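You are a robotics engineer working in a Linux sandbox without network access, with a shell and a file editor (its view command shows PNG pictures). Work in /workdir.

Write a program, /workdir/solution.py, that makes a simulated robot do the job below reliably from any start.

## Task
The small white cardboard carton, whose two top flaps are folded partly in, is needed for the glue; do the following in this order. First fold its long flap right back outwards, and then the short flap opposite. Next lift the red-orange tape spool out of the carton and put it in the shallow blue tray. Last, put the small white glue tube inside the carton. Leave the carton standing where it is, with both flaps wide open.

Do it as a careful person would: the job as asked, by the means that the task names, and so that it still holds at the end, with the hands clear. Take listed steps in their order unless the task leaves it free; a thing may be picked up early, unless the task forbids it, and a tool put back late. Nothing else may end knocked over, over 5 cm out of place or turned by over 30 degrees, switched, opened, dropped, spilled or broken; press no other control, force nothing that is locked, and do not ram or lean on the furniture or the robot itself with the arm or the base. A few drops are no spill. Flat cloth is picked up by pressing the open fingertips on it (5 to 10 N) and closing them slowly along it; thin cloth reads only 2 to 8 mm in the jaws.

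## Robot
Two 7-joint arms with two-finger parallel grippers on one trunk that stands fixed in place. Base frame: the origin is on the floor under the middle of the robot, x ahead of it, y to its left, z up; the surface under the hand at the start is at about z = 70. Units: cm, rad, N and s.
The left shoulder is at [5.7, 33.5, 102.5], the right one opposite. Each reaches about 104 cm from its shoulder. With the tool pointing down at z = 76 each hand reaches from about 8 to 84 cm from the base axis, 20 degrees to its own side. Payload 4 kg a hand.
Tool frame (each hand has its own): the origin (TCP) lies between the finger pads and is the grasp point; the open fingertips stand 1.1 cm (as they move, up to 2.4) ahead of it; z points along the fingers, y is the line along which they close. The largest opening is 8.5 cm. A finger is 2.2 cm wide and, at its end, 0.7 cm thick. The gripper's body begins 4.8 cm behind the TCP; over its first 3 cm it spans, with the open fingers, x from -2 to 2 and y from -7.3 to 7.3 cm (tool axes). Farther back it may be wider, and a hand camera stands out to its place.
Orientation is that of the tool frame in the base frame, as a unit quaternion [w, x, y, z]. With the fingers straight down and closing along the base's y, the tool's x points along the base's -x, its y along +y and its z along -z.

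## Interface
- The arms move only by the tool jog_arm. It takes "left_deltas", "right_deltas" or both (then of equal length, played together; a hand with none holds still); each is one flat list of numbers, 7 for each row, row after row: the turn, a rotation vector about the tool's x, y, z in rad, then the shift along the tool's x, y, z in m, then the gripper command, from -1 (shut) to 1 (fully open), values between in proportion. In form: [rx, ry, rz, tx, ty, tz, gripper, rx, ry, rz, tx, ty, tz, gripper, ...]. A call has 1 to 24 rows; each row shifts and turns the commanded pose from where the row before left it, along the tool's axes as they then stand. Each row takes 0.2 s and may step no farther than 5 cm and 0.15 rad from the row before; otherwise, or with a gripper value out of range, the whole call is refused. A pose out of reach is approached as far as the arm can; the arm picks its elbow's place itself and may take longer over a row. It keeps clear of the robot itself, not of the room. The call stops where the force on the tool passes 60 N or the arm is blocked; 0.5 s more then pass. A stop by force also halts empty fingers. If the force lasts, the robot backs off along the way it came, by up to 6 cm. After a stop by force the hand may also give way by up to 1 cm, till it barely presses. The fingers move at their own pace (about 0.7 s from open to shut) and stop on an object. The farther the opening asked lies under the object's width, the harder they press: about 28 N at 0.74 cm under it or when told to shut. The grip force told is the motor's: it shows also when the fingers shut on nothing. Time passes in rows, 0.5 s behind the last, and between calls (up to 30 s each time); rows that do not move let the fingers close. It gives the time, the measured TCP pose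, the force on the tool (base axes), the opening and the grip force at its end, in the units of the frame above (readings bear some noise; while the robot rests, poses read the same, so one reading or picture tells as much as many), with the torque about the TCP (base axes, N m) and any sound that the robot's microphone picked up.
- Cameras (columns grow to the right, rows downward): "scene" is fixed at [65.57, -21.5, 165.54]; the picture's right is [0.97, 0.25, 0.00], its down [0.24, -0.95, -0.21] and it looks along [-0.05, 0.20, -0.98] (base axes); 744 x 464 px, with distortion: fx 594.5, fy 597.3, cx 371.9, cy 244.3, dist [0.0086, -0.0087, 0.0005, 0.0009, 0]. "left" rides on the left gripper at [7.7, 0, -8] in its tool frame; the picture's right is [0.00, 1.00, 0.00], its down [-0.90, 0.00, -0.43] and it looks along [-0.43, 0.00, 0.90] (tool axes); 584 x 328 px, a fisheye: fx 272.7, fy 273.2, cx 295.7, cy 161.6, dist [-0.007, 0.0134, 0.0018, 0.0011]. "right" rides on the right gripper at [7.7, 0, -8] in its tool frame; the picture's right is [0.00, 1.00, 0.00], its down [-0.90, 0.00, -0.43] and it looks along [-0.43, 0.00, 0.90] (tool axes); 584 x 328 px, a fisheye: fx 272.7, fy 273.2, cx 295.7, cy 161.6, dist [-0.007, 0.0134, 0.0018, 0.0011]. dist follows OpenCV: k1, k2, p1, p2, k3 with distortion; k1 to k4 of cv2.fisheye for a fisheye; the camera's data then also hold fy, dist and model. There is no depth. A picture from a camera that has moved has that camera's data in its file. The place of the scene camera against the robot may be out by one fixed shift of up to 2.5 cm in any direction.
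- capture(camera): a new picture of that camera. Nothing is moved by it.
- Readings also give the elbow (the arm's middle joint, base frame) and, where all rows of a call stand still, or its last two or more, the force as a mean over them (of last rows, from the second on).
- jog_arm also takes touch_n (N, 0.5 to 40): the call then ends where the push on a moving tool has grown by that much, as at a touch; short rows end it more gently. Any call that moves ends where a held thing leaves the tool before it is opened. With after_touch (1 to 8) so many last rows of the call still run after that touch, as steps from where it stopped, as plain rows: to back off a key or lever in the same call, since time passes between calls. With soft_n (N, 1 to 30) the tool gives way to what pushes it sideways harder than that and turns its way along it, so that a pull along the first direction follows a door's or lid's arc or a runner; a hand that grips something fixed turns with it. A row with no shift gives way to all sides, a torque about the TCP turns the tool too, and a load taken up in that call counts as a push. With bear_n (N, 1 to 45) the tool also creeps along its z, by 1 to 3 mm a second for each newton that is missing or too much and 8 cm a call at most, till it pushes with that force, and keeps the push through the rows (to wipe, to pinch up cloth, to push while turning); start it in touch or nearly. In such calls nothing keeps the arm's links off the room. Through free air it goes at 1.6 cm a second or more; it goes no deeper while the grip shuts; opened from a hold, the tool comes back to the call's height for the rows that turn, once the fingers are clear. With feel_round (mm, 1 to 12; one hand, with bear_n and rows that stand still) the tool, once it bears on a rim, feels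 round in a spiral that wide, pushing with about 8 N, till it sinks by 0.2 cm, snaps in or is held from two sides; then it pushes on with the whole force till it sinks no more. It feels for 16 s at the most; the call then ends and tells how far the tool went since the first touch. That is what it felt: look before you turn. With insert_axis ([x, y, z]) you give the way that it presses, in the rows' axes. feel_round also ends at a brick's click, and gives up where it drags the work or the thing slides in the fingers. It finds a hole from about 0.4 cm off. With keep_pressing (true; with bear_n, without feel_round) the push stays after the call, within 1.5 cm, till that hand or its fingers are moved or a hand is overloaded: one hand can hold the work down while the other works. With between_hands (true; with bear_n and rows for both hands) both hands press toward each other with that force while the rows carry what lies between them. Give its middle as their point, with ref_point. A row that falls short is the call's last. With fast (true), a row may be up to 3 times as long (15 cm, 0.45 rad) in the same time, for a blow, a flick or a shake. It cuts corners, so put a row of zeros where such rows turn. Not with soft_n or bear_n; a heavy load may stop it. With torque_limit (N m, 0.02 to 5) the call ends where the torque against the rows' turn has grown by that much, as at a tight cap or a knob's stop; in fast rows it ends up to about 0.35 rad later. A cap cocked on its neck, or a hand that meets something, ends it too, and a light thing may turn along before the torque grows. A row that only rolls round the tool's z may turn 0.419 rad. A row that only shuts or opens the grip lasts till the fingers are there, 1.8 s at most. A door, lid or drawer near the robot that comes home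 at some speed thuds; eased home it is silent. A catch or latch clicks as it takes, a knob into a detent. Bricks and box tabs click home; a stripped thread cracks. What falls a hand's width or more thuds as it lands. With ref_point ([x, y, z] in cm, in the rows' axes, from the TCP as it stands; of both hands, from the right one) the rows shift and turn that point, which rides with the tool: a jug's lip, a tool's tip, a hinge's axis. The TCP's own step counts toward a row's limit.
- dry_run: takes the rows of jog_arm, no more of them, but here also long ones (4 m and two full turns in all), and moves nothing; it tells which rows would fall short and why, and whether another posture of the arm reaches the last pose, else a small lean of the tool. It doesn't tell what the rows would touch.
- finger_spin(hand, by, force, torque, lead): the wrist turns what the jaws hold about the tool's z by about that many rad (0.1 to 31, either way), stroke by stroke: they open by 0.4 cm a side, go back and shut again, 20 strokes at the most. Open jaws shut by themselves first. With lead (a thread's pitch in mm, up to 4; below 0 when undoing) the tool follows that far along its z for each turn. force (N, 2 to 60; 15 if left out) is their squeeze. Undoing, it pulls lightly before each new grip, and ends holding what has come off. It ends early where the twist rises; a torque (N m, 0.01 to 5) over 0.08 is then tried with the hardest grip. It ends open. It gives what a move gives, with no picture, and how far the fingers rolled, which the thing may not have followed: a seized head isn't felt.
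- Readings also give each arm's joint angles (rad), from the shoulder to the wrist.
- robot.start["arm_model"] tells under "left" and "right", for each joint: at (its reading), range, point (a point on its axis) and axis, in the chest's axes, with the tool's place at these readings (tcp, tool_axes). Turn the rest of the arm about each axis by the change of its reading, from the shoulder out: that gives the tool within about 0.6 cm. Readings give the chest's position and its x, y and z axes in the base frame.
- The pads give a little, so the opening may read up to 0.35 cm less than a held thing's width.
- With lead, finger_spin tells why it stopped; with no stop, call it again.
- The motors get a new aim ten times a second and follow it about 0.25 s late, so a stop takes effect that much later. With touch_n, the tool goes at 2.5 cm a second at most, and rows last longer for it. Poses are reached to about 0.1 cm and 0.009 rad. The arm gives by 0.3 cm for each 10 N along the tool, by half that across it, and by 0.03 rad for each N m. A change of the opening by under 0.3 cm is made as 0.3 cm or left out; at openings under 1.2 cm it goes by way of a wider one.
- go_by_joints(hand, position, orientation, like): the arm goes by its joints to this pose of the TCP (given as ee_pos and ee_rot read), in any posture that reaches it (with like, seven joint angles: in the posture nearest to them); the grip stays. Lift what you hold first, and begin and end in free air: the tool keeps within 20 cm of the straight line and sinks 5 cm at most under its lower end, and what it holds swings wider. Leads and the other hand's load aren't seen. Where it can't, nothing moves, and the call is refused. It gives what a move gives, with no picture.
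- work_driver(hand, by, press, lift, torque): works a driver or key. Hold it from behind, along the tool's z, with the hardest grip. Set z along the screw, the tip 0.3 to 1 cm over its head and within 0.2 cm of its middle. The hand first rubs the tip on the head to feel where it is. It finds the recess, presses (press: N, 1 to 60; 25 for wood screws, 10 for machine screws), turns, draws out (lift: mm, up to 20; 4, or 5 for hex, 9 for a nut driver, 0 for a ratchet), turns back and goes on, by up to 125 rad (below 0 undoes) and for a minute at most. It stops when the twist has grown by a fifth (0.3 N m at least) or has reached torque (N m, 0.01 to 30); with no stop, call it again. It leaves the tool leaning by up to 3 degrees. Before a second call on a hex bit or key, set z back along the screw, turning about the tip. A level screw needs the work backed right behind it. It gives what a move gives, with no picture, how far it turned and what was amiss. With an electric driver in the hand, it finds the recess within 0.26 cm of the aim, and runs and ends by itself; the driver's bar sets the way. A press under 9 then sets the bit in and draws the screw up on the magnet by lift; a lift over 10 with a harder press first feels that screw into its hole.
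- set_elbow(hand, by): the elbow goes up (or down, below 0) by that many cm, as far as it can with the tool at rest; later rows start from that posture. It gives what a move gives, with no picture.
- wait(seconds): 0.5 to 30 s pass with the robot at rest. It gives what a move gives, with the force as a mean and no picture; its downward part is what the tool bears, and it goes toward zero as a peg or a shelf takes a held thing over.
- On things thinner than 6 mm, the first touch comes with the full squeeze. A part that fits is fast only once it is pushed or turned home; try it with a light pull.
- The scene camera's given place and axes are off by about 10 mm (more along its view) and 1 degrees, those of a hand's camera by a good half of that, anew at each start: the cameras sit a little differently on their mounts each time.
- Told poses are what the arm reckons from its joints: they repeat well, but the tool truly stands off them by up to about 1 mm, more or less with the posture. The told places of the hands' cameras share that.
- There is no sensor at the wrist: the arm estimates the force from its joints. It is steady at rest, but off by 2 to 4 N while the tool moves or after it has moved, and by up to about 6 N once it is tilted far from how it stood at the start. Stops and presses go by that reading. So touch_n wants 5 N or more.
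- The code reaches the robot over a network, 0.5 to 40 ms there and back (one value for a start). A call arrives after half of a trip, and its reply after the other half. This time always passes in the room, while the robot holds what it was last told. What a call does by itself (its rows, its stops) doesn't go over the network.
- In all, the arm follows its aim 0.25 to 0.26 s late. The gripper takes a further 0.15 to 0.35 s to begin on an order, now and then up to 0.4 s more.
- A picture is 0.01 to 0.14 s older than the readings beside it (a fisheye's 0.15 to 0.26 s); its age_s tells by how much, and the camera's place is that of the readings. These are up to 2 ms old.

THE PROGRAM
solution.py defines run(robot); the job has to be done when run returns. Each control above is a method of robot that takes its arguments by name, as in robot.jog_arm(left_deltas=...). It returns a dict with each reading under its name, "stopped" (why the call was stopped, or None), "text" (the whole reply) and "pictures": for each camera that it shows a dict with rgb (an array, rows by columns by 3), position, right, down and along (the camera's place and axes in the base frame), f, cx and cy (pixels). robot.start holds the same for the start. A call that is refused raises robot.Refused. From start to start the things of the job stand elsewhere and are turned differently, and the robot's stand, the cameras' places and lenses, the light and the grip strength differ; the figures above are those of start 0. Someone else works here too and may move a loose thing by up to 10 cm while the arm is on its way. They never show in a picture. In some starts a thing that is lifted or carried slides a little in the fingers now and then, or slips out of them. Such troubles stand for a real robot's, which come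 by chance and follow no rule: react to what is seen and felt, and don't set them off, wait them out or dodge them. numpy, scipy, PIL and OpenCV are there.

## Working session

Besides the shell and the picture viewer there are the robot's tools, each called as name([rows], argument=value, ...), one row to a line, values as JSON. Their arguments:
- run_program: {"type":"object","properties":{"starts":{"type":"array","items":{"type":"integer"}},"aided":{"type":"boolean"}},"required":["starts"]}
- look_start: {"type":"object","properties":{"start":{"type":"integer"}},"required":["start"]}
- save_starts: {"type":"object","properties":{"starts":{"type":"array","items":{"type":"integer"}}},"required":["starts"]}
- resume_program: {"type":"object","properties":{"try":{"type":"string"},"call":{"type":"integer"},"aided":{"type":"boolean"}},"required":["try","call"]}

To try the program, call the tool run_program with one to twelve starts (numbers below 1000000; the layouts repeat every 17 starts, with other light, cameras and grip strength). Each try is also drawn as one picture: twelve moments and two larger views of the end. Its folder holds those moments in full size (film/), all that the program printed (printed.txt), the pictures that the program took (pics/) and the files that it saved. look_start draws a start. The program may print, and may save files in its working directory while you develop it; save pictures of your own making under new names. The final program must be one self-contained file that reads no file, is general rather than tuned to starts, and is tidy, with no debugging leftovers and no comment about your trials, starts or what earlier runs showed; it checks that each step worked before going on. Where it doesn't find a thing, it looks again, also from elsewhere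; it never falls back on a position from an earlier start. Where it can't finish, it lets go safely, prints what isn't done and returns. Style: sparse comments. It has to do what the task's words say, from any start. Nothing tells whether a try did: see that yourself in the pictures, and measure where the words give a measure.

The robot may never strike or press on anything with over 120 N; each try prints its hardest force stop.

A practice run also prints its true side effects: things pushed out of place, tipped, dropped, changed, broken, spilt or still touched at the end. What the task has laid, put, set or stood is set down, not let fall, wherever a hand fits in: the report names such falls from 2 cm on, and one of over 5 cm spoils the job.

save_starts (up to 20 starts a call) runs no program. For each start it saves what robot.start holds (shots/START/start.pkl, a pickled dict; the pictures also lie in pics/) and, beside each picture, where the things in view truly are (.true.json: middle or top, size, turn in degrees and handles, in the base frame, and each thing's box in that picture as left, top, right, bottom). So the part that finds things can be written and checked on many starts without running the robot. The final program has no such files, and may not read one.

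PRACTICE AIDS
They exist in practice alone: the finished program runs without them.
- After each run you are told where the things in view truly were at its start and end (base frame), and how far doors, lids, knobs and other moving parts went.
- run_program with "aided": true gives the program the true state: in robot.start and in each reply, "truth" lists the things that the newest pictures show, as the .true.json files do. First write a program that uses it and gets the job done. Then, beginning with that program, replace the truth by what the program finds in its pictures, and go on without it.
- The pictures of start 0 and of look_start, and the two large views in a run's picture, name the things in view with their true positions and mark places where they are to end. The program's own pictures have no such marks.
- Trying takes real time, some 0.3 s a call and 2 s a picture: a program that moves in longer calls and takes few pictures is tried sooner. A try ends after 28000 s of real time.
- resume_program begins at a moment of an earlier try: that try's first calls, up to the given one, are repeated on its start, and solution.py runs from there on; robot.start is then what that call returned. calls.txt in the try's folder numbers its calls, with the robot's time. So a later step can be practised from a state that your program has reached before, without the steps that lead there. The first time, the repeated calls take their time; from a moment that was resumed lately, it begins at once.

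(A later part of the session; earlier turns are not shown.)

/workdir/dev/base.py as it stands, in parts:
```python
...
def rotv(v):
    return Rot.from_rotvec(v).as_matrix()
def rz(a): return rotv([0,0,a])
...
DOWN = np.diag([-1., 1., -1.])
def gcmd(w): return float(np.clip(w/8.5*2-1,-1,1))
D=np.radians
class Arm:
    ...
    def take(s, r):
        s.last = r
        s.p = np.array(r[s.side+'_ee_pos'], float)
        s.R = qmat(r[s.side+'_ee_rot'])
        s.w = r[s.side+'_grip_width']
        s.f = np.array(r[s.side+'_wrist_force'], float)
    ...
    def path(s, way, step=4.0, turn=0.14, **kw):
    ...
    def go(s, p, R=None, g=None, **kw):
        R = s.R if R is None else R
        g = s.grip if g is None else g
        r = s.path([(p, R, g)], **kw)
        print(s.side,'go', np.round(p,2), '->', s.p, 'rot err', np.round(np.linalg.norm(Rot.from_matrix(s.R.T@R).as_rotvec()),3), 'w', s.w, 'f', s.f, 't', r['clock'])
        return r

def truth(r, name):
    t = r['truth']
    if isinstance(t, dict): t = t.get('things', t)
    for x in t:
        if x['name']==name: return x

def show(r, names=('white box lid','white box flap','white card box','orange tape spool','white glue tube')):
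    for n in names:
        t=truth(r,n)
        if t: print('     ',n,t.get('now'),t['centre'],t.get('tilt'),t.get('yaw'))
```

run_program(starts=[11], aided=true)

```text
start 11: the program ran to its end; ended at 34 s after 39 calls; force stops 0; side effects: none; picture: runs/003_start11/film.png
truly, at the start (base frame, cm): white box lid middle [68.0, 0.7, 76.8], turned to 125.0 degrees (shut 175.0, open 0.0); white box flap middle [68.0, -1.4, 75.9], turned to -125.0 degrees (shut -170.0, open 0.0); orange tape spool middle [68.0, 0.0, 71.4], turned -90.0 degrees; board tray top [61.9, -19.1, 70.2], turned -63.0 degrees; white glue tube middle [67.2, 23.7, 70.5], turned -59.0 degrees; white card box middle [68.0, 0.0, 72.1], turned 0.0 degrees; blue board tray middle [61.9, -19.1, 71.2], turned -63.0 degrees; empty red can middle [76.6, 45.4, 76.8], turned -132.0 degrees
truly, at the end (base frame, cm): white box lid middle [69.6, 0.7, 76.6], turned to 129.7 degrees (shut 175.0, open 0.0); white box flap middle [69.7, -1.3, 75.9], turned to -125.0 degrees (shut -170.0, open 0.0); orange tape spool middle [69.6, 0.1, 71.4], turned -86.0 degrees; board tray top [61.9, -19.1, 70.2], turned -63.0 degrees; white glue tube middle [67.2, 23.7, 70.5], turned -59.0 degrees; white card box middle [69.6, 0.1, 72.1], turned 4.0 degrees; blue board tray middle [61.9, -19.1, 71.2], turned -63.0 degrees; stripped phone frame middle [99.0, -11.2, 95.3], turned -106.0 degrees; empty red can middle [76.6, 45.4, 76.8], turned -132.0 degrees; foil tape tail middle [100.4, -7.7, 95.2], turned to -0.2 degrees (shut 0.0, open 100.0); small ivory phone shell middle [87.9, 30.1, 70.9], turned -95.0 degrees; black phone back cover middle [90.9, 26.7, 70.2], turned -52.0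 degrees; foil tape tail middle [102.0, -8.1, 95.2], turned to 0.2 degrees (shut 0.0, open 100.0); white backlight panel middle [86.7, 32.6, 71.3], turned -128.0 degrees
truly, parts that move: white box lid turns from 175 (shut) to 0 (open) degrees: 125 at the start, 125 to 129.7 on the way, 129.7 at the end; white box flap turns from -170 (shut) to 0 (open) degrees: -125 at the start, -125 to -125 on the way, -125 at the end; foil tape tail turns from 0 (shut) to 100 (open) degrees: -0.2 at the start, -0.2 to -0.2 on the way, -0.2 at the end; foil tape tail turns from 0 (shut) to 100 (open) degrees: 0.2 at the start, 0.2 to 0.2 on the way, 0.2 at the end; pliers handle turns from 0 (shut) to 38 (open) degrees: 0 at the start, 0 to 0 on the way, 0 at the end; straight tweezers arm turns from 0 (shut) to 4 (open) degrees: -0 at the start, -0 to -0 on the way, -0 at the end; curved tweezers arm turns from 0 (shut) to 4 (open) degrees: -0 at the start, -0 to -0 on the way, -0 at the end; foil tape tail turns from 0 (shut) to 100 (open) degrees: -0.2 at the start, -0.2 to -0.2 on the way, -0.2 at the end
 np.float64(112.47)] [[-0.7021215272113712, 0.08211498219134075, 0.707306504088636], [0.054445759897841645, 0.9966114009445246, -0.06165528960712866], [-0.7099725489450409, -0.004779666003824935, -0.704213131471839]]
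right go [ 83.65  -3.77 112.46] -> [ 83.66  -3.76 112.47] rot err 0.006 w 0.0 f [-1.7 -1.7  0.3] t 12.9
0 0.0
POSE [np.float64(83.66), np.float64(-3.76), np.float64(112.47)] [[-0.7021215272113712, 0.08211498219134075, 0.707306504088636], [0.054445759897841645, 0.9966114009445246, -0.06165528960712866], [-0.7099725489450409, -0.004779666003824935, -0.704213131471839]]
right go [ 83.65  -3.77 112.46] -> [ 83.67  -3.82 112.5 ] rot err 0.01 w 0.0 f [-1.7 -0.4  0.5] t 17.6
POSE [np.float64(83.66), np.float64(-3.8), np.float64(112.48)] [[0.07653832918523978, 0.7012572324879759, 0.7087878230111159], [0.9970389814096049, -0.059124338772537796, -0.04916891410645269], [0.007426554734828783, 0.7104523956240947, -0.7037060748897621]]
right go [ 83.65  -3.77 112.46] -> [ 83.69  -3.77 112.48] rot err 0.008 w 0.0 f [-1.8 -0.7  0.2] t 22.1
right go [ 55 -10 100] -> [ 54.93  -9.98 100.02] rot err 0.006 w 0.0 f [ 1.2 -1.4 -0.3] t 24.3
right go [60.  0. 85.] -> [59.97  0.   84.89] rot err 0.007 w 0.0 f [-1.1 -0.2  1. ] t 26.0
right go [61.   0.  73.5] -> [ 6.115e+01 -2.000e-02  7.360e+01] rot err 0.009 w 0.0 f [-0.2 -0.9  0.9] t 27.1
right go [62.7  0.  73.5] -> [ 6.262e+01 -3.000e-02  7.346e+01] rot err 0.005 w 0.0 f [-0.2 -1.5  0.7] t 28.3
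      white card box None [68.2, 0.0, 72.1] 0 0.0
right go [63.   0.  73.5] -> [ 6.301e+01 -1.000e-02  7.342e+01] rot err 0.007 w 0.0 f [ 0.1 -0.1  0.3] t 29.0
      white card box None [68.6, 0.2, 72.1] 0 0.0
right go [63.3  0.  73.5] -> [6.327e+01 1.000e-02 7.355e+01] rot err 0.009 w 0.0 f [-0.8 -1.1  1.3] t 29.8
      white card box None [68.8, 0.1, 72.1] 0 1.0
right go [63.6  0.  73.5] -> [6.362e+01 1.000e-02 7.350e+01] rot err 0.005 w 0.0 f [-0.3 -0.6  1.2] t 30.6
      white card box None [69.1, 0.2, 72.1] 0 2.0
right go [63.9  0.  73.5] -> [6.395e+01 5.000e-02 7.349e+01] rot err 0.006 w 0.0 f [-1.3 -0.5  0.7] t 31.3
      white card box None [69.4, 0.2, 72.1] 0 4.0
right go [64.2  0.  73.5] -> [64.15 -0.09 73.48] rot err 0.006 w 0.0 f [-1.1 -0.4  0.5] t 32.1
      white card box None [69.6, 0.1, 72.1] 0 4.0
right go [61.   0.  73.5] -> [ 6.095e+01 -4.000e-02  7.355e+01] rot err 0.013 w 0.0 f [-0.5 -1.2  1.1] t 32.8
right go [60.  0. 85.] -> [6.000e+01 4.000e-02 8.505e+01] rot err 0.007 w 0.0 f [-0.6 -0.7  0.9] t 33.9
```

```bash
cd /workdir; cat > dev/cam.py <<'E'
import numpy as np, json, cv2
def loadpic(f):
    d=json.load(open(f+'.json'))
    for k in ['position','right','down','along','dist']: d[k]=np.array(d[k],float)
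    d['rgb']=cv2.imread(f+'.png')[:,:,::-1].copy()
    return d
def proj(d,P):
    Rm=np.array([d['right'],d['down'],d['along']])
    c=(np.asarray(P,float)-d['position'])@Rm.T
    x,y,z=c[...,0],c[...,1],c[...,2]
    k=d['dist']
    if d['model']=='fisheye':
        r=np.hypot(x,y)+1e-12; t=np.arctan2(r,z); t2=t*t
        s=t*(1+t2*(k[0]+t2*(k[1]+t2*(k[2]+t2*k[3]))))/r
        u,v=x*s,y*s
    else:
        x=x/z;y=y/z;r2=x*x+y*y
        s=1+r2*(k[0]+r2*(k[1]+r2*k[4]))
        u=x*s+2*k[2]*x*y+k[3]*(r2+2*x*x); v=y*s+k[2]*(r2+2*y*y)+2*k[3]*x*y
    return np.stack([u*d['f']+d['cx'],v*d['fy']+d['cy']],-1)
E
ls runs/003_start11/pics/*scene.png; cat > dev/t1.py <<'E'
import sys;sys.path.insert(0,'dev')
from cam import *
import glob
fs=sorted(glob.glob('runs/003_start11/pics/*scene.png'))[1:6]
P=np.array([83.66,-3.76,112.47]);R=np.array([[-0.7021215272113712, 0.08211498219134075, 0.707306504088636], [0.054445759897841645, 0.9966114009445246, -0.06165528960712866], [-0.7099725489450409, -0.004779666003824935, -0.704213131471839]])
out=[]
for f in fs:
    d=loadpic(f[:-4])
    s=40
    yy,zz=np.meshgrid(np.arange(-8,8,1/s),np.arange(-9,4,1/s))
    uv=proj(d,P+yy[...,None]*R[:,1]+zz[...,None]*R[:,2]).astype(np.float32)
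    im=cv2.remap(d['rgb'],uv[...,0],uv[...,1],cv2.INTER_CUBIC)
    im=(255*(im/255.)**0.55).astype(np.uint8)
    for a in range(16):
        for b in range(13): cv2.circle(im,(a*s,b*s),1,(255,0,0),-1)
    out.append(im)
cv2.imwrite('v/a.png',np.vstack([np.hstack(out[1:3]),np.hstack(out[3:5])])[:,:,::-1])
E
python3 dev/t1.py
```

```text
runs/003_start11/pics/000_scene.png
runs/003_start11/pics/006_scene.png
runs/003_start11/pics/010_scene.png
runs/003_start11/pics/014_scene.png
runs/003_start11/pics/018_scene.png
runs/003_start11/pics/022_scene.png
runs/003_start11/pics/029_scene.png
runs/003_start11/pics/031_scene.png
runs/003_start11/pics/033_scene.png
runs/003_start11/pics/035_scene.png
runs/003_start11/pics/037_scene.png
runs/003_start11/pics/039_scene.png
```

View /workdir/v/a.png

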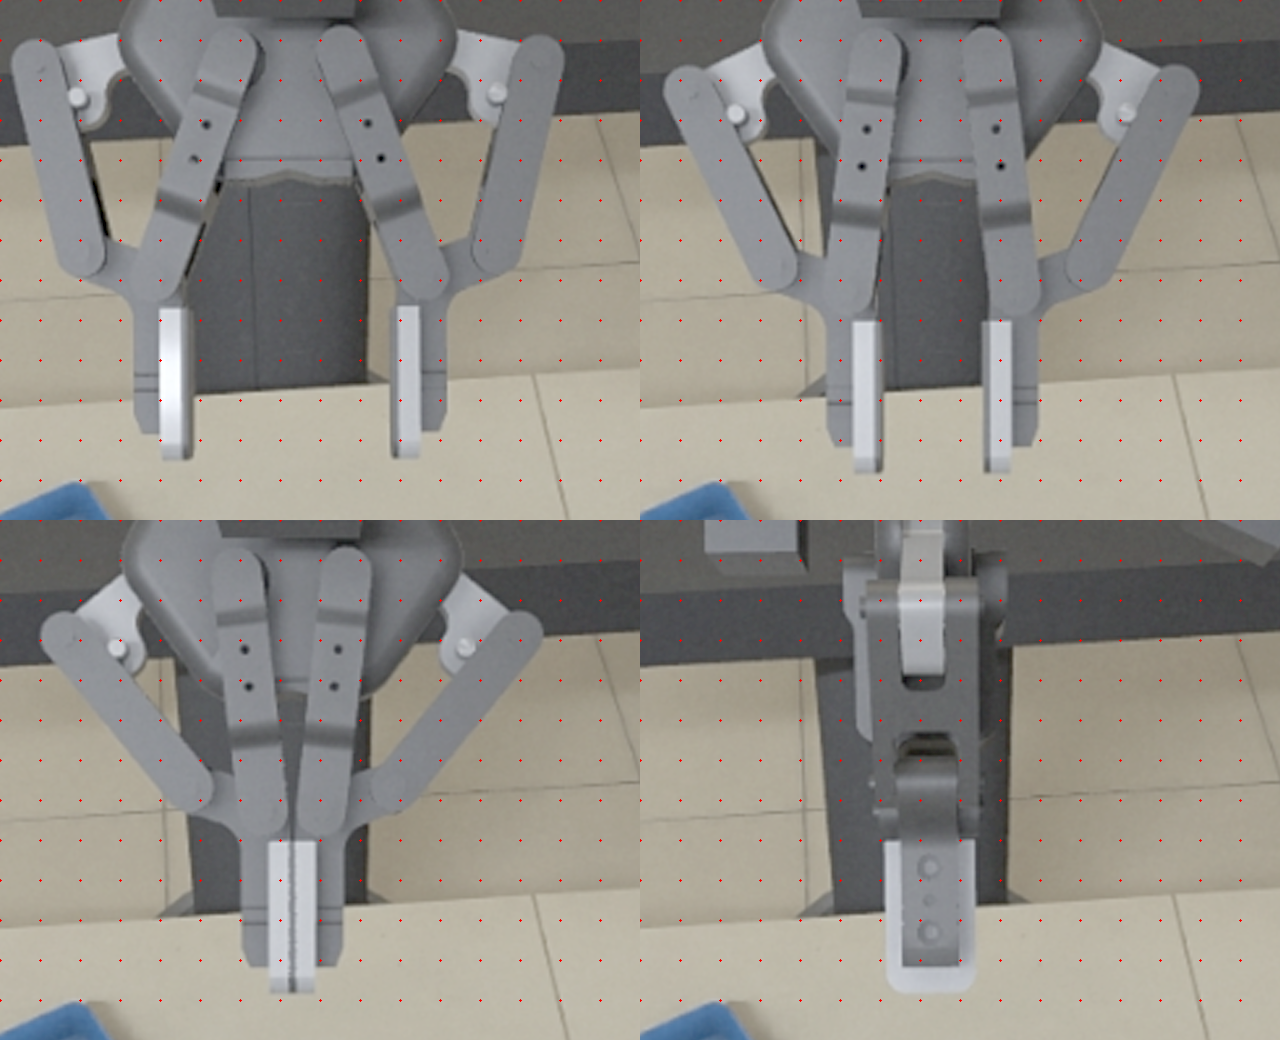

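```bash
cd /workdir; cat >> dev/base.py <<'E'

SH={'left':np.array([6,33,102.5]),'right':np.array([6,-33,102.5])}
def tip_of(w):
    y=3.6-(8.5-w)/2
    return 1.1+np.sqrt(5.75**2-y*y)-np.sqrt(5.75**2-3.6**2)
def reach(side,p,R):
    return np.linalg.norm(np.asarray(p)-30.95*R[:,2]-SH[side])
def leaned(side,pts,yaw,limit=72.8,tip=0.):
    pts=np.atleast_2d(np.array(pts,float))
    d=pts.mean(0)-SH[side]; d[2]=0; d/=np.linalg.norm(d)
    ax=np.cross(d,[0,0,1])
    for a in np.arange(0,60,0.5):
        R=rotv(ax*D(a))@rz(yaw)@DOWN
        if max(reach(side,p-tip*R[:,2],R) for p in pts)<=limit: break
    return R
def sweep(A,c,sgn,L,R,end=3,depth=1.2):
    h=c+[0,2.5*sgn,4.2]; out=np.array([0,sgn,0.]); up=np.array([0,0,1.])
    T=tip_of(0)
    corners=np.array([[x,y,T] for x in(-1.1,1.1) for y in(-.62,.62)])@R.T
    way=[]
    for a in [138,125,115,105,95,85,75,65,55,45,35,25,15,8,end]:
        a0=min(a,125)
        u=out*np.cos(D(a0))+up*np.sin(D(a0)); n=out*np.sin(D(a0))-up*np.cos(D(a0))
        lead=corners[np.argmax(corners@(n if a0<90 else out))]
        z=R[:,2]; zz=np.array([0,z[1],z[2]]); zz/=np.linalg.norm(zz)
        if zz@n<0: q=h+L*u+depth*zz
        else: q=h+(L-depth)*u
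        if a>125: q=q-out*0.6
        p=q-lead; p[0]=c[0]-T*z[0]
        way.append((p,R,-1))
    A.path([(way[0][0]+[0,0,4],R,-1),way[0],way[0]],step=2)
    r=A.path(way[1:],step=0.8)
    print('end',way[-1][0],A.p)
    show(A.robot.capture(camera=A.side))
    A.go(A.p+[0,0,5],R)
    A.take(A.robot.wait(seconds=2))
    show(A.robot.capture(camera=A.side))
E
cat > dev/e3.py <<'E'
def run(robot):
    c = np.array(truth(robot.start,'white card box')['centre']); c[2]=70
    A = Arm(robot,'right')
    R=leaned('right',[c+[0,8,14]],D(-90),tip=2.4); print(R)
    A.go(c+[0,-3,18],R,-1)
    robot.capture(camera='right')
    sweep(A,c,1,6.3,R)
    A.go(c+[0,1.5,14],R,-1)
    sweep(A,c,-1,4.1,R,depth=1.0)
    R=rz(D(-90))@DOWN
    A.go(c+[0,-5,12],R,1);A.take(robot.wait(seconds=.5));r=robot.capture(camera='right');show(r)
    A.go(c+[0,-4,7],R,1);A.take(robot.wait(seconds=.5));r=robot.capture(camera='right');show(r)
    A.go(c+[0,0,7],R,1);A.take(robot.wait(seconds=.5));r=robot.capture(camera='right');show(r)
    for dx in [0.05,0.05,0.05,0.05,-0.05,-0.05,-0.05,0.1,-0.1,0.1,0,0]:
        p0=A.p.copy(); A.take(robot.jog_arm(right_deltas=[0,0,0,0,dx/100,0,1])); print(dx,np.round(A.p-p0,2),A.p,A.last['right_ee_rot'])
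E
cat dev/base.py dev/e3.py > solution.py
```

```text
(no output)
```

run_program(starts=[9], aided=true)

```text
start 9: the program ran to its end; ended at 38 s after 37 calls; force stops 0; side effects: none; picture: runs/004_start9/film.png
truly, at the start (base frame, cm): white box lid middle [68.0, -4.3, 76.8], turned to 125.0 degrees (shut 175.0, open 0.0); white box flap middle [68.0, -6.4, 75.9], turned to -125.0 degrees (shut -170.0, open 0.0); orange tape spool middle [68.0, -5.0, 71.4], turned -90.0 degrees; board tray top [52.5, -31.1, 70.2], turned 122.0 degrees; white glue tube middle [49.8, 25.6, 70.5], turned -15.0 degrees; white card box middle [68.0, -5.0, 72.1], turned 0.0 degrees; blue board tray middle [52.5, -31.1, 71.2], turned 122.0 degrees; empty red can middle [76.6, 40.4, 76.8], turned -132.0 degrees
truly, at the end (base frame, cm): white box lid middle [68.0, 0.6, 74.2], turned to 1.1 degrees (shut 175.0, open 0.0); white box flap middle [68.0, -9.5, 74.1], turned to -0.0 degrees (shut -170.0, open 0.0); orange tape spool middle [68.0, -5.0, 71.4], turned -90.0 degrees; board tray top [52.5, -31.1, 70.2], turned 122.0 degrees; white glue tube middle [49.8, 25.6, 70.5], turned -15.0 degrees; white card box middle [68.0, -5.0, 72.1], turned 0.0 degrees; blue board tray middle [52.5, -31.1, 71.2], turned 122.0 degrees; black phone back cover middle [90.9, 21.7, 70.2], turned -52.0 degrees; small ivory phone shell middle [87.9, 25.1, 70.9], turned -95.0 degrees; stripped phone frame middle [99.0, -16.2, 95.3], turned -106.0 degrees; white backlight panel middle [86.7, 27.6, 71.3], turned -128.0 degrees; half-peeled display middle [89.2, 30.4, 71.2], turned -122.0 degrees; empty red can middle [76.6, 40.4, 76.8], turned -132.0 degrees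; white tablet back cover middle [88.1, 32.2, 70.7], turned -89.0 degrees; gold phone back cover middle [100.9, -26.8, 96.1], turned -147.0 degrees
truly, parts that move: white box lid turns from 175 (shut) to 0 (open) degrees: 125 at the start, 1.1 to 125 on the way, 1.1 at the end; white box flap turns from -170 (shut) to 0 (open) degrees: -125 at the start, -125 to -0 on the way, -0 at the end
74.1] None None
      white card box None [68.0, -5.0, 72.1] 0 0.0
      orange tape spool None [68.0, -5.0, 71.4] 0 -90.0
      white glue tube None [49.8, 25.6, 70.5] 5 -15.0
right go [67.98 -9.5  81.6 ] -> [68.01 -9.55 81.68] rot err 0.004 w 0.0 f [-1.2  0.6 -0.3] t 20.5
      white box lid 1.1 [68.0, 0.6, 74.2] None None
      white box flap -0.0 [68.0, -9.5, 74.1] None None
      white card box None [68.0, -5.0, 72.1] 0 0.0
      orange tape spool None [68.0, -5.0, 71.4] 0 -90.0
      white glue tube None [49.8, 25.6, 70.5] 5 -15.0
right go [ 68. -10.  82.] -> [67.97 -9.95 82.03] rot err 0.008 w 8.51 f [-1.3 -0.7 -0.5] t 24.2
      white box lid 1.1 [68.0, 0.6, 74.2] None None
      white box flap -0.0 [68.0, -9.5, 74.1] None None
      white card box None [68.0, -5.0, 72.1] 0 0.0
      orange tape spool None [68.0, -5.0, 71.4] 0 -90.0
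      white glue tube None [49.8, 25.6, 70.5] 5 -15.0
right go [68. -9. 77.] -> [68.   -9.07 76.92] rot err 0.002 w 8.51 f [-1.2 -0.5 -0.5] t 26.2
      white box lid 1.1 [68.0, 0.6, 74.2] None None
      white box flap -0.0 [68.0, -9.5, 74.1] None None
      white card box None [68.0, -5.0, 72.1] 0 0.0
      orange tape spool None [68.0, -5.0, 71.4] 0 -90.0
      white glue tube None [49.8, 25.6, 70.5] 5 -15.0
right go [68. -5. 77.] -> [67.99 -5.01 76.94] rot err 0.005 w 8.51 f [-0.6  0.2  0.1] t 28.3
      white box lid 1.1 [68.0, 0.6, 74.2] None None
      white box flap -0.0 [68.0, -9.5, 74.1] None None
      white card box None [68.0, -5.0, 72.1] 0 0.0
      orange tape spool None [68.0, -5.0, 71.4] 0 -90.0
      white glue tube None [49.8, 25.6, 70.5] 5 -15.0
0.05 [ 0.1  -0.01  0.04] [68.11 -5.03 77.02] [0.002, 0.706, 0.708, 0.001]
0.05 [-0.02  0.   -0.02] [68.09 -5.03 77.  ] [0.002, 0.706, 0.708, 0.001]
0.05 [ 0.12  0.01 -0.02] [68.21 -5.02 76.98] [0.002, 0.706, 0.708, 0.001]
0.05 [ 0.    0.   -0.01] [68.21 -5.02 76.97] [0.002, 0.706, 0.708, 0.001]
-0.05 [0.   0.   0.01] [68.21 -5.02 76.98] [0.002, 0.706, 0.708, 0.001]
-0.05 [-0.1  -0.01  0.01] [68.11 -5.03 76.99] [0.002, 0.706, 0.708, 0.001]
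-0.05 [0.   0.   0.01] [68.11 -5.03 77.  ] [0.002, 0.706, 0.708, 0.001]
0.1 [ 0.08  0.   -0.01] [68.19 -5.03 76.99] [0.002, 0.706, 0.708, 0.001]
-0.1 [-0.09  0.   -0.02] [68.1  -5.03 76.97] [0.002, 0.706, 0.708, 0.001]
0.1 [0.09 0.01 0.02] [68.19 -5.02 76.99] [0.002, 0.706, 0.708, 0.001]
0 [ 0.    0.   -0.01] [68.19 -5.02 76.98] [0.002, 0.706, 0.708, 0.001]
0 [0.   0.   0.01] [68.19 -5.02 76.99] [0.002, 0.706, 0.708, 0.001]
```

```bash
cd /workdir; P=runs/004_start9/pics; ls $P/*right.png | tail -4; python3 - <<'E'
import cv2,glob,numpy as np
fs=sorted(glob.glob('runs/004_start9/pics/*right.png'))[-3:]
o=[]
for f in fs:
    im=cv2.imread(f)[:, 170:420]
    o.append(cv2.resize((255*(im/255.)**0.8).astype(np.uint8),None,fx=2.2,fy=2.2,interpolation=cv2.INTER_CUBIC))
cv2.imwrite('v/a.png',np.hstack(o))
E
```

```text
runs/004_start9/pics/019_right.png
runs/004_start9/pics/022_right.png
runs/004_start9/pics/026_right.png
runs/004_start9/pics/029_right.png
```

View /workdir/v/a.png

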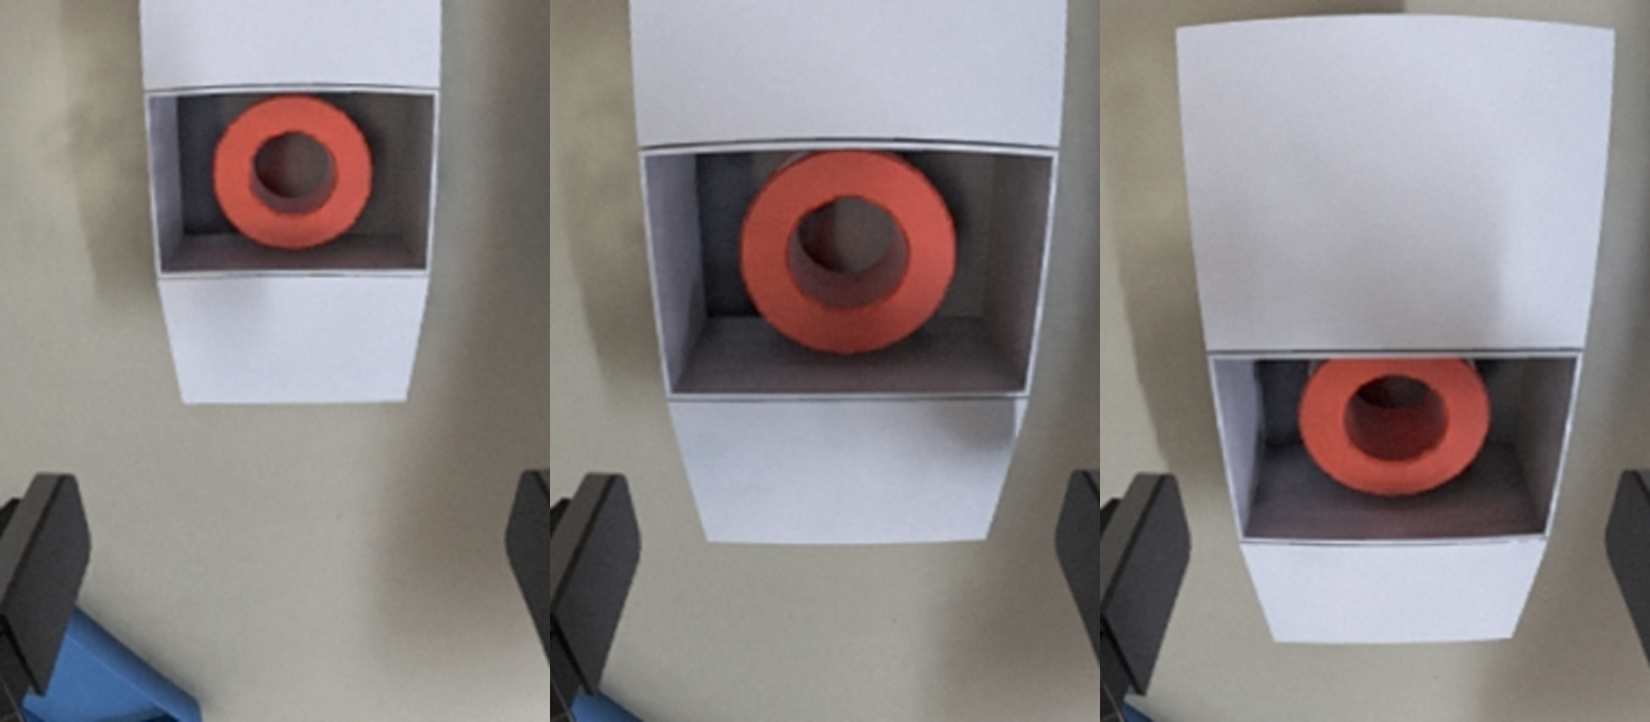

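```bash
cd /workdir; cat > dev/t2.py <<'E'
import sys;sys.path.insert(0,'dev')
from cam import *
from scipy.optimize import least_squares
from scipy.spatial.transform import Rotation as Rot
from scipy.ndimage import map_coordinates
fs=['runs/004_start9/pics/%s_right'%n for n in ['022','026','029']]
ds=[loadpic(f) for f in fs]
c=np.array([68,-5,70.])
# outer rim corners, flap corners (display coords)
def px(p,k): return [(p[0]-550*k+0.5)/2.2-0.5+170,(p[1]+0.5)/2.2-0.5]
obs={0:[((144,91),(-3.75,2.5,4.2)),((439,89),(3.75,2.5,4.2)),((158,277),(-3.75,-2.5,4.2)),((429,275),(3.75,-2.5,4.2))],
1:[((639,150),(-3.75,2.5,4.2)),((1058,149),(3.75,2.5,4.2)),((667,398),(-3.75,-2.5,4.2)),((1029,396),(3.75,-2.5,4.2))],
2:[((1205,353),(-3.75,2.5,4.2)),((1583,350),(3.75,2.5,4.2)),((1240,542),(-3.75,-2.5,4.2)),((1547,540),(3.75,-2.5,4.2))]}
def adj(d,x):
    e=dict(d);Rm=np.array([d['right'],d['down'],d['along']]).T
    R2=Rm@Rot.from_rotvec(x[3:6]).as_matrix()
    e['position']=d['position']+Rm@x[:3];e['right'],e['down'],e['along']=R2.T
    return e
def res(x):
    return np.concatenate([proj(adj(ds[k],x),c+P)-px(p,k) for k in obs for p,P in obs[k]]+[x[3:6]*30])
s=least_squares(res,np.zeros(6));print(s.x,np.round(s.fun,1))
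out=[]
for d in ds:
    e=adj(d,s.x);S=60
    for z in [2.7,4.2]:
        xx,yy=np.meshgrid(np.arange(-4.2,4.2,1/S),np.arange(3.2,-3.2,-1/S))
        uv=proj(e,c+np.stack([xx,yy,0*xx+z],-1)).astype(np.float32)
        im=cv2.remap(d['rgb'],uv[...,0],uv[...,1],cv2.INTER_CUBIC)
        if z==2.7:
            for r in [1.2,2.15]: 
                for a in np.arange(0,6.28,0.2): cv2.circle(im,(int(round((4.2+r*np.cos(a))*S)),int(round((3.2+r*np.sin(a))*S))),1,(0,255,0),-1)
        else:
            for (a,b) in [(3.75,2.5),(3.65,2.4)]:
                for t in np.linspace(-1,1,9):
                    for p in [(a,b*t),(-a,b*t),(a*t,b),(a*t,-b)]: cv2.circle(im,(int(round((4.2+p[0])*S)),int(round((3.2+p[1])*S))),1,(255,0,0),-1)
        out.append(im)
cv2.imwrite('v/a.png',np.vstack([np.hstack(out[0::2]),np.hstack(out[1::2])])[:,:,::-1])
E
python3 dev/t2.py
```

```text
[-0.16395833 -0.08936774  0.44686945 -0.00919275 -0.01300443  0.00657687] [-0.1  0.9  0.1  0.6 -0.5 -0.1  0.4 -0.3 -0.5 -0.5  0.3  0.  -0.2 -0.9
  0.1 -0.6  0.5  0.8 -0.   1.1 -0.6 -0.3  0.6 -0.7 -0.3 -0.4  0.2]
```

View /workdir/v/a.png

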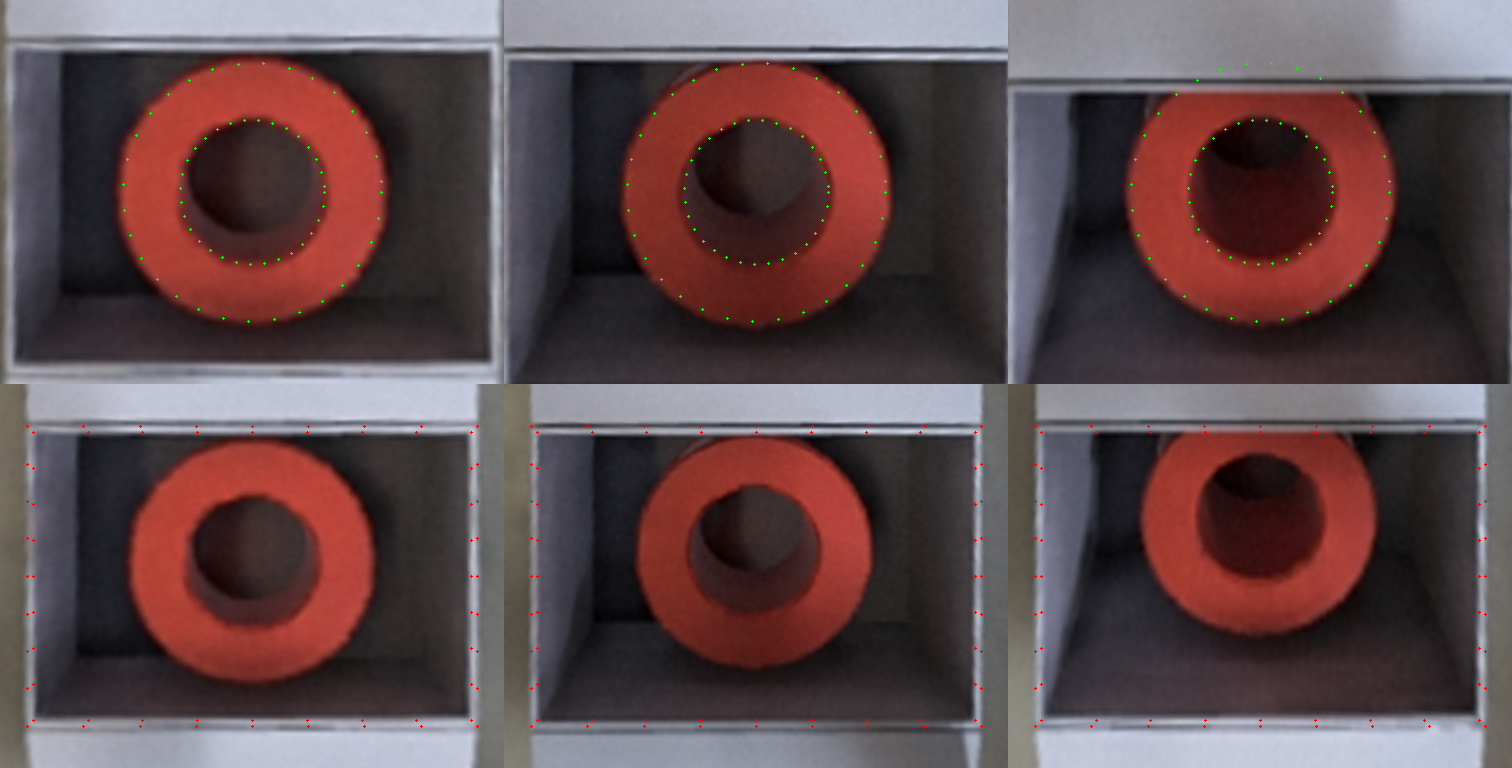

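```bash
cd /workdir; sed -n 20,27p runs/004_start9/calls.txt; cat > dev/e4.py <<'E'
def fine(A,p,R,g=None,n=3,tol=0.03):
    for i in range(n):
        A.go(p,R,g)
        if np.linalg.norm(A.p-p)<tol: break
def run(robot):
    c = np.array([68,-5,70.])
    A = Arm(robot,'right')
    R=rz(D(-90))@DOWN
    for w in [5.6,5.2,4.9,4.55]:
        A.go(c+[0,0,8],R,gcmd(7)); A.take(robot.wait(seconds=.6))
        A.go(c+[0,0,7],R,gcmd(w)); A.take(robot.wait(seconds=.6))
        fine(A,c+[0,0,6.6],R)
        r=A.go(c+[0,0,3.2],R,touch_n=5,step=0.2)
        print('W',w,A.w,'tip z',A.p[2]-tip_of(A.w), r['stopped'])
        r=robot.capture(camera='right');show(r,['white card box','orange tape spool'])
        if w>4.6:
            A.go(c+[0,0,7],R)
            r=robot.capture(camera='right');show(r,['white card box','orange tape spool'])
    A.go(A.p,R,gcmd(3.6));A.take(robot.wait(seconds=1));print(A.w,A.last['right_grip_force'])
    A.go(c+[0,0,10],R,step=1)
    r=robot.capture(camera='right');show(r)
E
cat dev/base.py dev/e4.py > solution.py
```

```text
20 26.2 s jog_arm
21 27.2 s wait
22 27.2 s capture
23 28.3 s jog_arm
24 29.3 s wait
25 29.3 s capture
26 30.0 s jog_arm
27 30.7 s jog_arm
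```

resume_program(try="004_start9", call=24, aided=true)

```text
start 9: the program ran to its end; ended at 75 s after 46 calls; force stops 0; side effects: tape spool is still touched; picture: runs/005_start9/film.png
truly, at the start (base frame, cm): white box lid middle [68.0, -4.3, 76.8], turned to 125.0 degrees (shut 175.0, open 0.0); white box flap middle [68.0, -6.4, 75.9], turned to -125.0 degrees (shut -170.0, open 0.0); orange tape spool middle [68.0, -5.0, 71.4], turned -90.0 degrees; board tray top [52.5, -31.1, 70.2], turned 122.0 degrees; white glue tube middle [49.8, 25.6, 70.5], turned -15.0 degrees; white card box middle [68.0, -5.0, 72.1], turned 0.0 degrees; blue board tray middle [52.5, -31.1, 71.2], turned 122.0 degrees; empty red can middle [76.6, 40.4, 76.8], turned -132.0 degrees
truly, at the end (base frame, cm): white box lid middle [67.9, 0.6, 74.2], turned to 0.4 degrees (shut 175.0, open 0.0); white box flap middle [68.0, -9.5, 74.1], turned to 0.0 degrees (shut -170.0, open 0.0); orange tape spool middle [68.0, -4.9, 78.2], turned -90.0 degrees; board tray top [52.5, -31.1, 70.2], turned 122.0 degrees; white glue tube middle [49.8, 25.6, 70.5], turned -15.0 degrees; white card box middle [68.0, -5.0, 72.1], turned 0.0 degrees; blue board tray middle [52.5, -31.1, 71.2], turned 122.0 degrees; stripped phone frame middle [99.0, -16.2, 95.3], turned -106.0 degrees; black phone back cover middle [90.9, 21.7, 70.2], turned -52.0 degrees; small ivory phone shell middle [87.9, 25.1, 70.9], turned -95.0 degrees; white backlight panel middle [86.7, 27.6, 71.3], turned -128.0 degrees; empty red can middle [76.6, 40.4, 76.8], turned -132.0 degrees; half-peeled display middle [89.2, 30.4, 71.2], turned -122.0 degrees; gold phone back cover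 middle [100.9, -26.8, 96.1], turned -147.0 degrees; white tablet back cover middle [88.1, 32.2, 70.7], turned -89.0 degrees
truly, parts that move: white box lid turns from 175 (shut) to 0 (open) degrees: 125 at the start, 0.4 to 125 on the way, 0.4 at the end; white box flap turns from -170 (shut) to 0 (open) degrees: -125 at the start, -125 to -0 on the way, 0 at the end
.0, 72.1] 0 0.0
      orange tape spool None [68.0, -5.0, 71.4] 0 -90.0
right go [68. -5. 78.] -> [67.99 -4.94 77.94] rot err 0.004 w 7.03 f [-1.8  0.6  0.6] t 50.1
right go [68. -5. 77.] -> [68.   -5.09 76.94] rot err 0.003 w 4.93 f [-1.6 -0.6  0.1] t 52.5
right go [68.  -5.  76.6] -> [68.   -4.93 76.64] rot err 0.003 w 4.93 f [-1.9 -0.4 -0.3] t 54.3
right go [68.  -5.  76.6] -> [67.96 -5.04 76.61] rot err 0.007 w 4.93 f [-2.  -0.3 -0.4] t 55.0
right go [68.  -5.  76.6] -> [68.01 -4.94 76.61] rot err 0.008 w 4.93 f [-1.5  0.1 -0.3] t 55.8
STOP stopped in row 9 (right hand): the force on the tool changed by as much as was asked; the commanded pose now lies on the row's line, as far along as the tool got
right go [68.  -5.  73.2] -> [68.11 -4.9  75.53] rot err 0.003 w 4.87 f [-2.5  0.4  1.1] t 58.0
W 4.9 4.87 tip z 73.44766174764878 stopped in row 9 (right hand): the force on the tool changed by as much as was asked; the commanded pose now lies on the row's line, as far along as the tool got
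      white card box None [68.1, -5.0, 72.1] 0 0.0
      orange tape spool None [68.1, -5.0, 71.4] 0 -90.0
right go [68. -5. 77.] -> [67.92 -5.14 76.98] rot err 0.002 w 4.93 f [-1.1  0.7 -0.1] t 58.9
      white card box None [68.0, -5.0, 72.1] 0 0.0
      orange tape spool None [68.0, -5.0, 71.4] 0 -90.0
right go [68. -5. 78.] -> [68.01 -4.88 78.03] rot err 0.008 w 7.03 f [-0.8 -1.  -1. ] t 60.1
right go [68. -5. 77.] -> [67.98 -5.07 77.  ] rot err 0.008 w 4.51 f [-1.  -0.3 -1.2] t 62.5
right go [68.  -5.  76.6] -> [67.99 -4.97 76.58] rot err 0.005 w 4.51 f [-1.8  0.6  0. ] t 64.3
right go [68.  -5.  76.6] -> [68.07 -4.99 76.61] rot err 0.005 w 4.51 f [-1.  -0.2  0.3] t 65.2
right go [68.  -5.  76.6] -> [67.92 -4.99 76.58] rot err 0.003 w 4.51 f [-1.4  0.3  0.4] t 65.9
right go [68.  -5.  73.2] -> [67.98 -5.   73.27] rot err 0.005 w 4.51 f [-1.5 -0.3  0.6] t 69.8
W 4.55 4.51 tip z 71.13212528110857 None
      white card box None [68.0, -5.0, 72.1] 0 0.0
      orange tape spool None [68.0, -5.0, 71.4] 0 -90.0
right go [67.98 -5.   73.27] -> [67.92 -5.07 73.21] rot err 0.008 w 4.23 f [-1.5 -0.7 -0.5] t 71.1
4.23 19.6
right go [68. -5. 80.] -> [67.99 -4.95 80.04] rot err 0.006 w 4.23 f [-1.7 -0.5 -0.1] t 74.5
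      white box lid 0.4 [67.9, 0.6, 74.2] None None
      white box flap 0.0 [68.0, -9.5, 74.1] None None
      white card box None [68.0, -5.0, 72.1] 0 0.0
      orange tape spool None [68.0, -4.9, 78.2] 0 -90.0
      white glue tube None [49.8, 25.6, 70.5] 5 -15.0
```

```bash
cd /workdir; d=$(ls -d runs/* | tail -1); echo $d; cat $d/printed.txt | cut -c1-220
```

```text
runs/005_start9
right go [68. -5. 78.] -> [68.   -5.01 78.03] rot err 0.005 w 7.03 f [-1.2 -0.2  0.7] t 30.5
right go [68. -5. 77.] -> [68.01 -5.04 76.99] rot err 0.007 w 5.63 f [-0.9  0.2  1.2] t 32.8
right go [68.  -5.  76.6] -> [68.04 -4.93 76.56] rot err 0.009 w 5.63 f [-0.4 -0.7  0.1] t 34.6
right go [68.  -5.  76.6] -> [67.99 -5.03 76.67] rot err 0.007 w 5.63 f [-0.1 -0.9  0.1] t 35.4
right go [68.  -5.  76.6] -> [67.99 -5.06 76.56] rot err 0.006 w 5.63 f [-0.3 -0.6  0.1] t 36.1
STOP stopped in row 8 (right hand): the force on the tool changed by as much as was asked; the commanded pose now lies on the row's line, as far along as the tool got
right go [68.  -5.  73.2] -> [68.1  -5.   75.56] rot err 0.005 w 5.63 f [-0.9  0.5  1.3] t 38.1
W 5.6 5.63 tip z 73.61673640707636 stopped in row 8 (right hand): the force on the tool changed by as much as was asked; the commanded pose now lies on the row's line, as far along as the tool got
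      white card box None [68.0, -5.0, 72.1] 0 0.0
      orange tape spool None [68.0, -5.0, 71.4] 0 -90.0
right go [68. -5. 77.] -> [67.92 -5.04 76.99] rot err 0.006 w 5.63 f [-1.8 -0.3  0.7] t 39.0
      white card box None [68.0, -5.0, 72.1] 0 0.0
      orange tape spool None [68.0, -5.0, 71.4] 0 -90.0
right go [68. -5. 78.] -> [67.94 -4.95 78.01] rot err 0.008 w 7.03 f [-0.4 -0.6 -0.8] t 40.3
right go [68. -5. 77.] -> [68.   -5.02 76.98] rot err 0.006 w 5.24 f [-0.2 -0.3 -1.1] t 42.6
right go [68.  -5.  76.6] -> [68.01 -5.02 76.54] rot err 0.006 w 5.24 f [-1.4 -1.5 -0.3] t 44.4
right go [68.  -5.  76.6] -> [68.   -4.99 76.67] rot err 0.006 w 5.24 f [-1.4 -0.2 -1. ] t 45.1
right go [68.  -5.  76.6] -> [68.01 -4.96 76.57] rot err 0.006 w 5.24 f [-1.5 -0.9 -0.3] t 45.9
STOP stopped in row 8 (right hand): the force on the tool changed by as much as was asked; the commanded pose now lies on the row's line, as far along as the tool got
right go [68.  -5.  73.2] -> [68.08 -4.93 75.64] rot err 0.003 w 5.24 f [-1.5 -0.8  0.1] t 48.0
W 5.2 5.24 tip z 73.62158152819171 stopped in row 8 (right hand): the force on the tool changed by as much as was asked; the commanded pose now lies on the row's line, as far along as the tool got
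      white card box None [68.0, -5.0, 72.1] 0 0.0
      orange tape spool None [68.0, -5.0, 71.4] 0 -90.0
right go [68. -5. 77.] -> [67.94 -5.08 77.04] rot err 0.007 w 5.24 f [-0.8 -0.2  0.1] t 48.9
      white card box None [68.0, -5.0, 72.1] 0 0.0
      orange tape spool None [68.0, -5.0, 71.4] 0 -90.0
right go [68. -5. 78.] -> [67.99 -4.94 77.94] rot err 0.004 w 7.03 f [-1.8  0.6  0.6] t 50.1
right go [68. -5. 77.] -> [68.   -5.09 76.94] rot err 0.003 w 4.93 f [-1.6 -0.6  0.1] t 52.5
right go [68.  -5.  76.6] -> [68.   -4.93 76.64] rot err 0.003 w 4.93 f [-1.9 -0.4 -0.3] t 54.3
right go [68.  -5.  76.6] -> [67.96 -5.04 76.61] rot err 0.007 w 4.93 f [-2.  -0.3 -0.4] t 55.0
right go [68.  -5.  76.6] -> [68.01 -4.94 76.61] rot err 0.008 w 4.93 f [-1.5  0.1 -0.3] t 55.8
STOP stopped in row 9 (right hand): the force on the tool changed by as much as was asked; the commanded pose now lies on the row's line, as far along as the tool got
right go [68.  -5.  73.2] -> [68.11 -4.9  75.53] rot err 0.003 w 4.87 f [-2.5  0.4  1.1] t 58.0
W 4.9 4.87 tip z 73.44766174764878 stopped in row 9 (right hand): the force on the tool changed by as much as was asked; the commanded pose now lies on the row's line, as far along as the tool got
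      white card box None [68.1, -5.0, 72.1] 0 0.0
      orange tape spool None [68.1, -5.0, 71.4] 0 -90.0
right go [68. -5. 77.] -> [67.92 -5.14 76.98] rot err 0.002 w 4.93 f [-1.1  0.7 -0.1] t 58.9
      white card box None [68.0, -5.0, 72.1] 0 0.0
      orange tape spool None [68.0, -5.0, 71.4] 0 -90.0
right go [68. -5. 78.] -> [68.01 -4.88 78.03] rot err 0.008 w 7.03 f [-0.8 -1.  -1. ] t 60.1
right go [68. -5. 77.] -> [67.98 -5.07 77.  ] rot err 0.008 w 4.51 f [-1.  -0.3 -1.2] t 62.5
right go [68.  -5.  76.6] -> [67.99 -4.97 76.58] rot err 0.005 w 4.51 f [-1.8  0.6  0. ] t 64.3
right go [68.  -5.  76.6] -> [68.07 -4.99 76.61] rot err 0.005 w 4.51 f [-1.  -0.2  0.3] t 65.2
right go [68.  -5.  76.6] -> [67.92 -4.99 76.58] rot err 0.003 w 4.51 f [-1.4  0.3  0.4] t 65.9
right go [68.  -5.  73.2] -> [67.98 -5.   73.27] rot err 0.005 w 4.51 f [-1.5 -0.3  0.6] t 69.8
W 4.55 4.51 tip z 71.13212528110857 None
      white card box None [68.0, -5.0, 72.1] 0 0.0
      orange tape spool None [68.0, -5.0, 71.4] 0 -90.0
right go [67.98 -5.   73.27] -> [67.92 -5.07 73.21] rot err 0.008 w 4.23 f [-1.5 -0.7 -0.5] t 71.1
4.23 19.6
right go [68. -5. 80.] -> [67.99 -4.95 80.04] rot err 0.006 w 4.23 f [-1.7 -0.5 -0.1] t 74.5
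      white box lid 0.4 [67.9, 0.6, 74.2] None None
      white box flap 0.0 [68.0, -9.5, 74.1] None None
      white card box None [68.0, -5.0, 72.1] 0 0.0
      orange tape spool None [68.0, -4.9, 78.2] 0 -90.0
      white glue tube None [49.8, 25.6, 70.5] 5 -15.0
```

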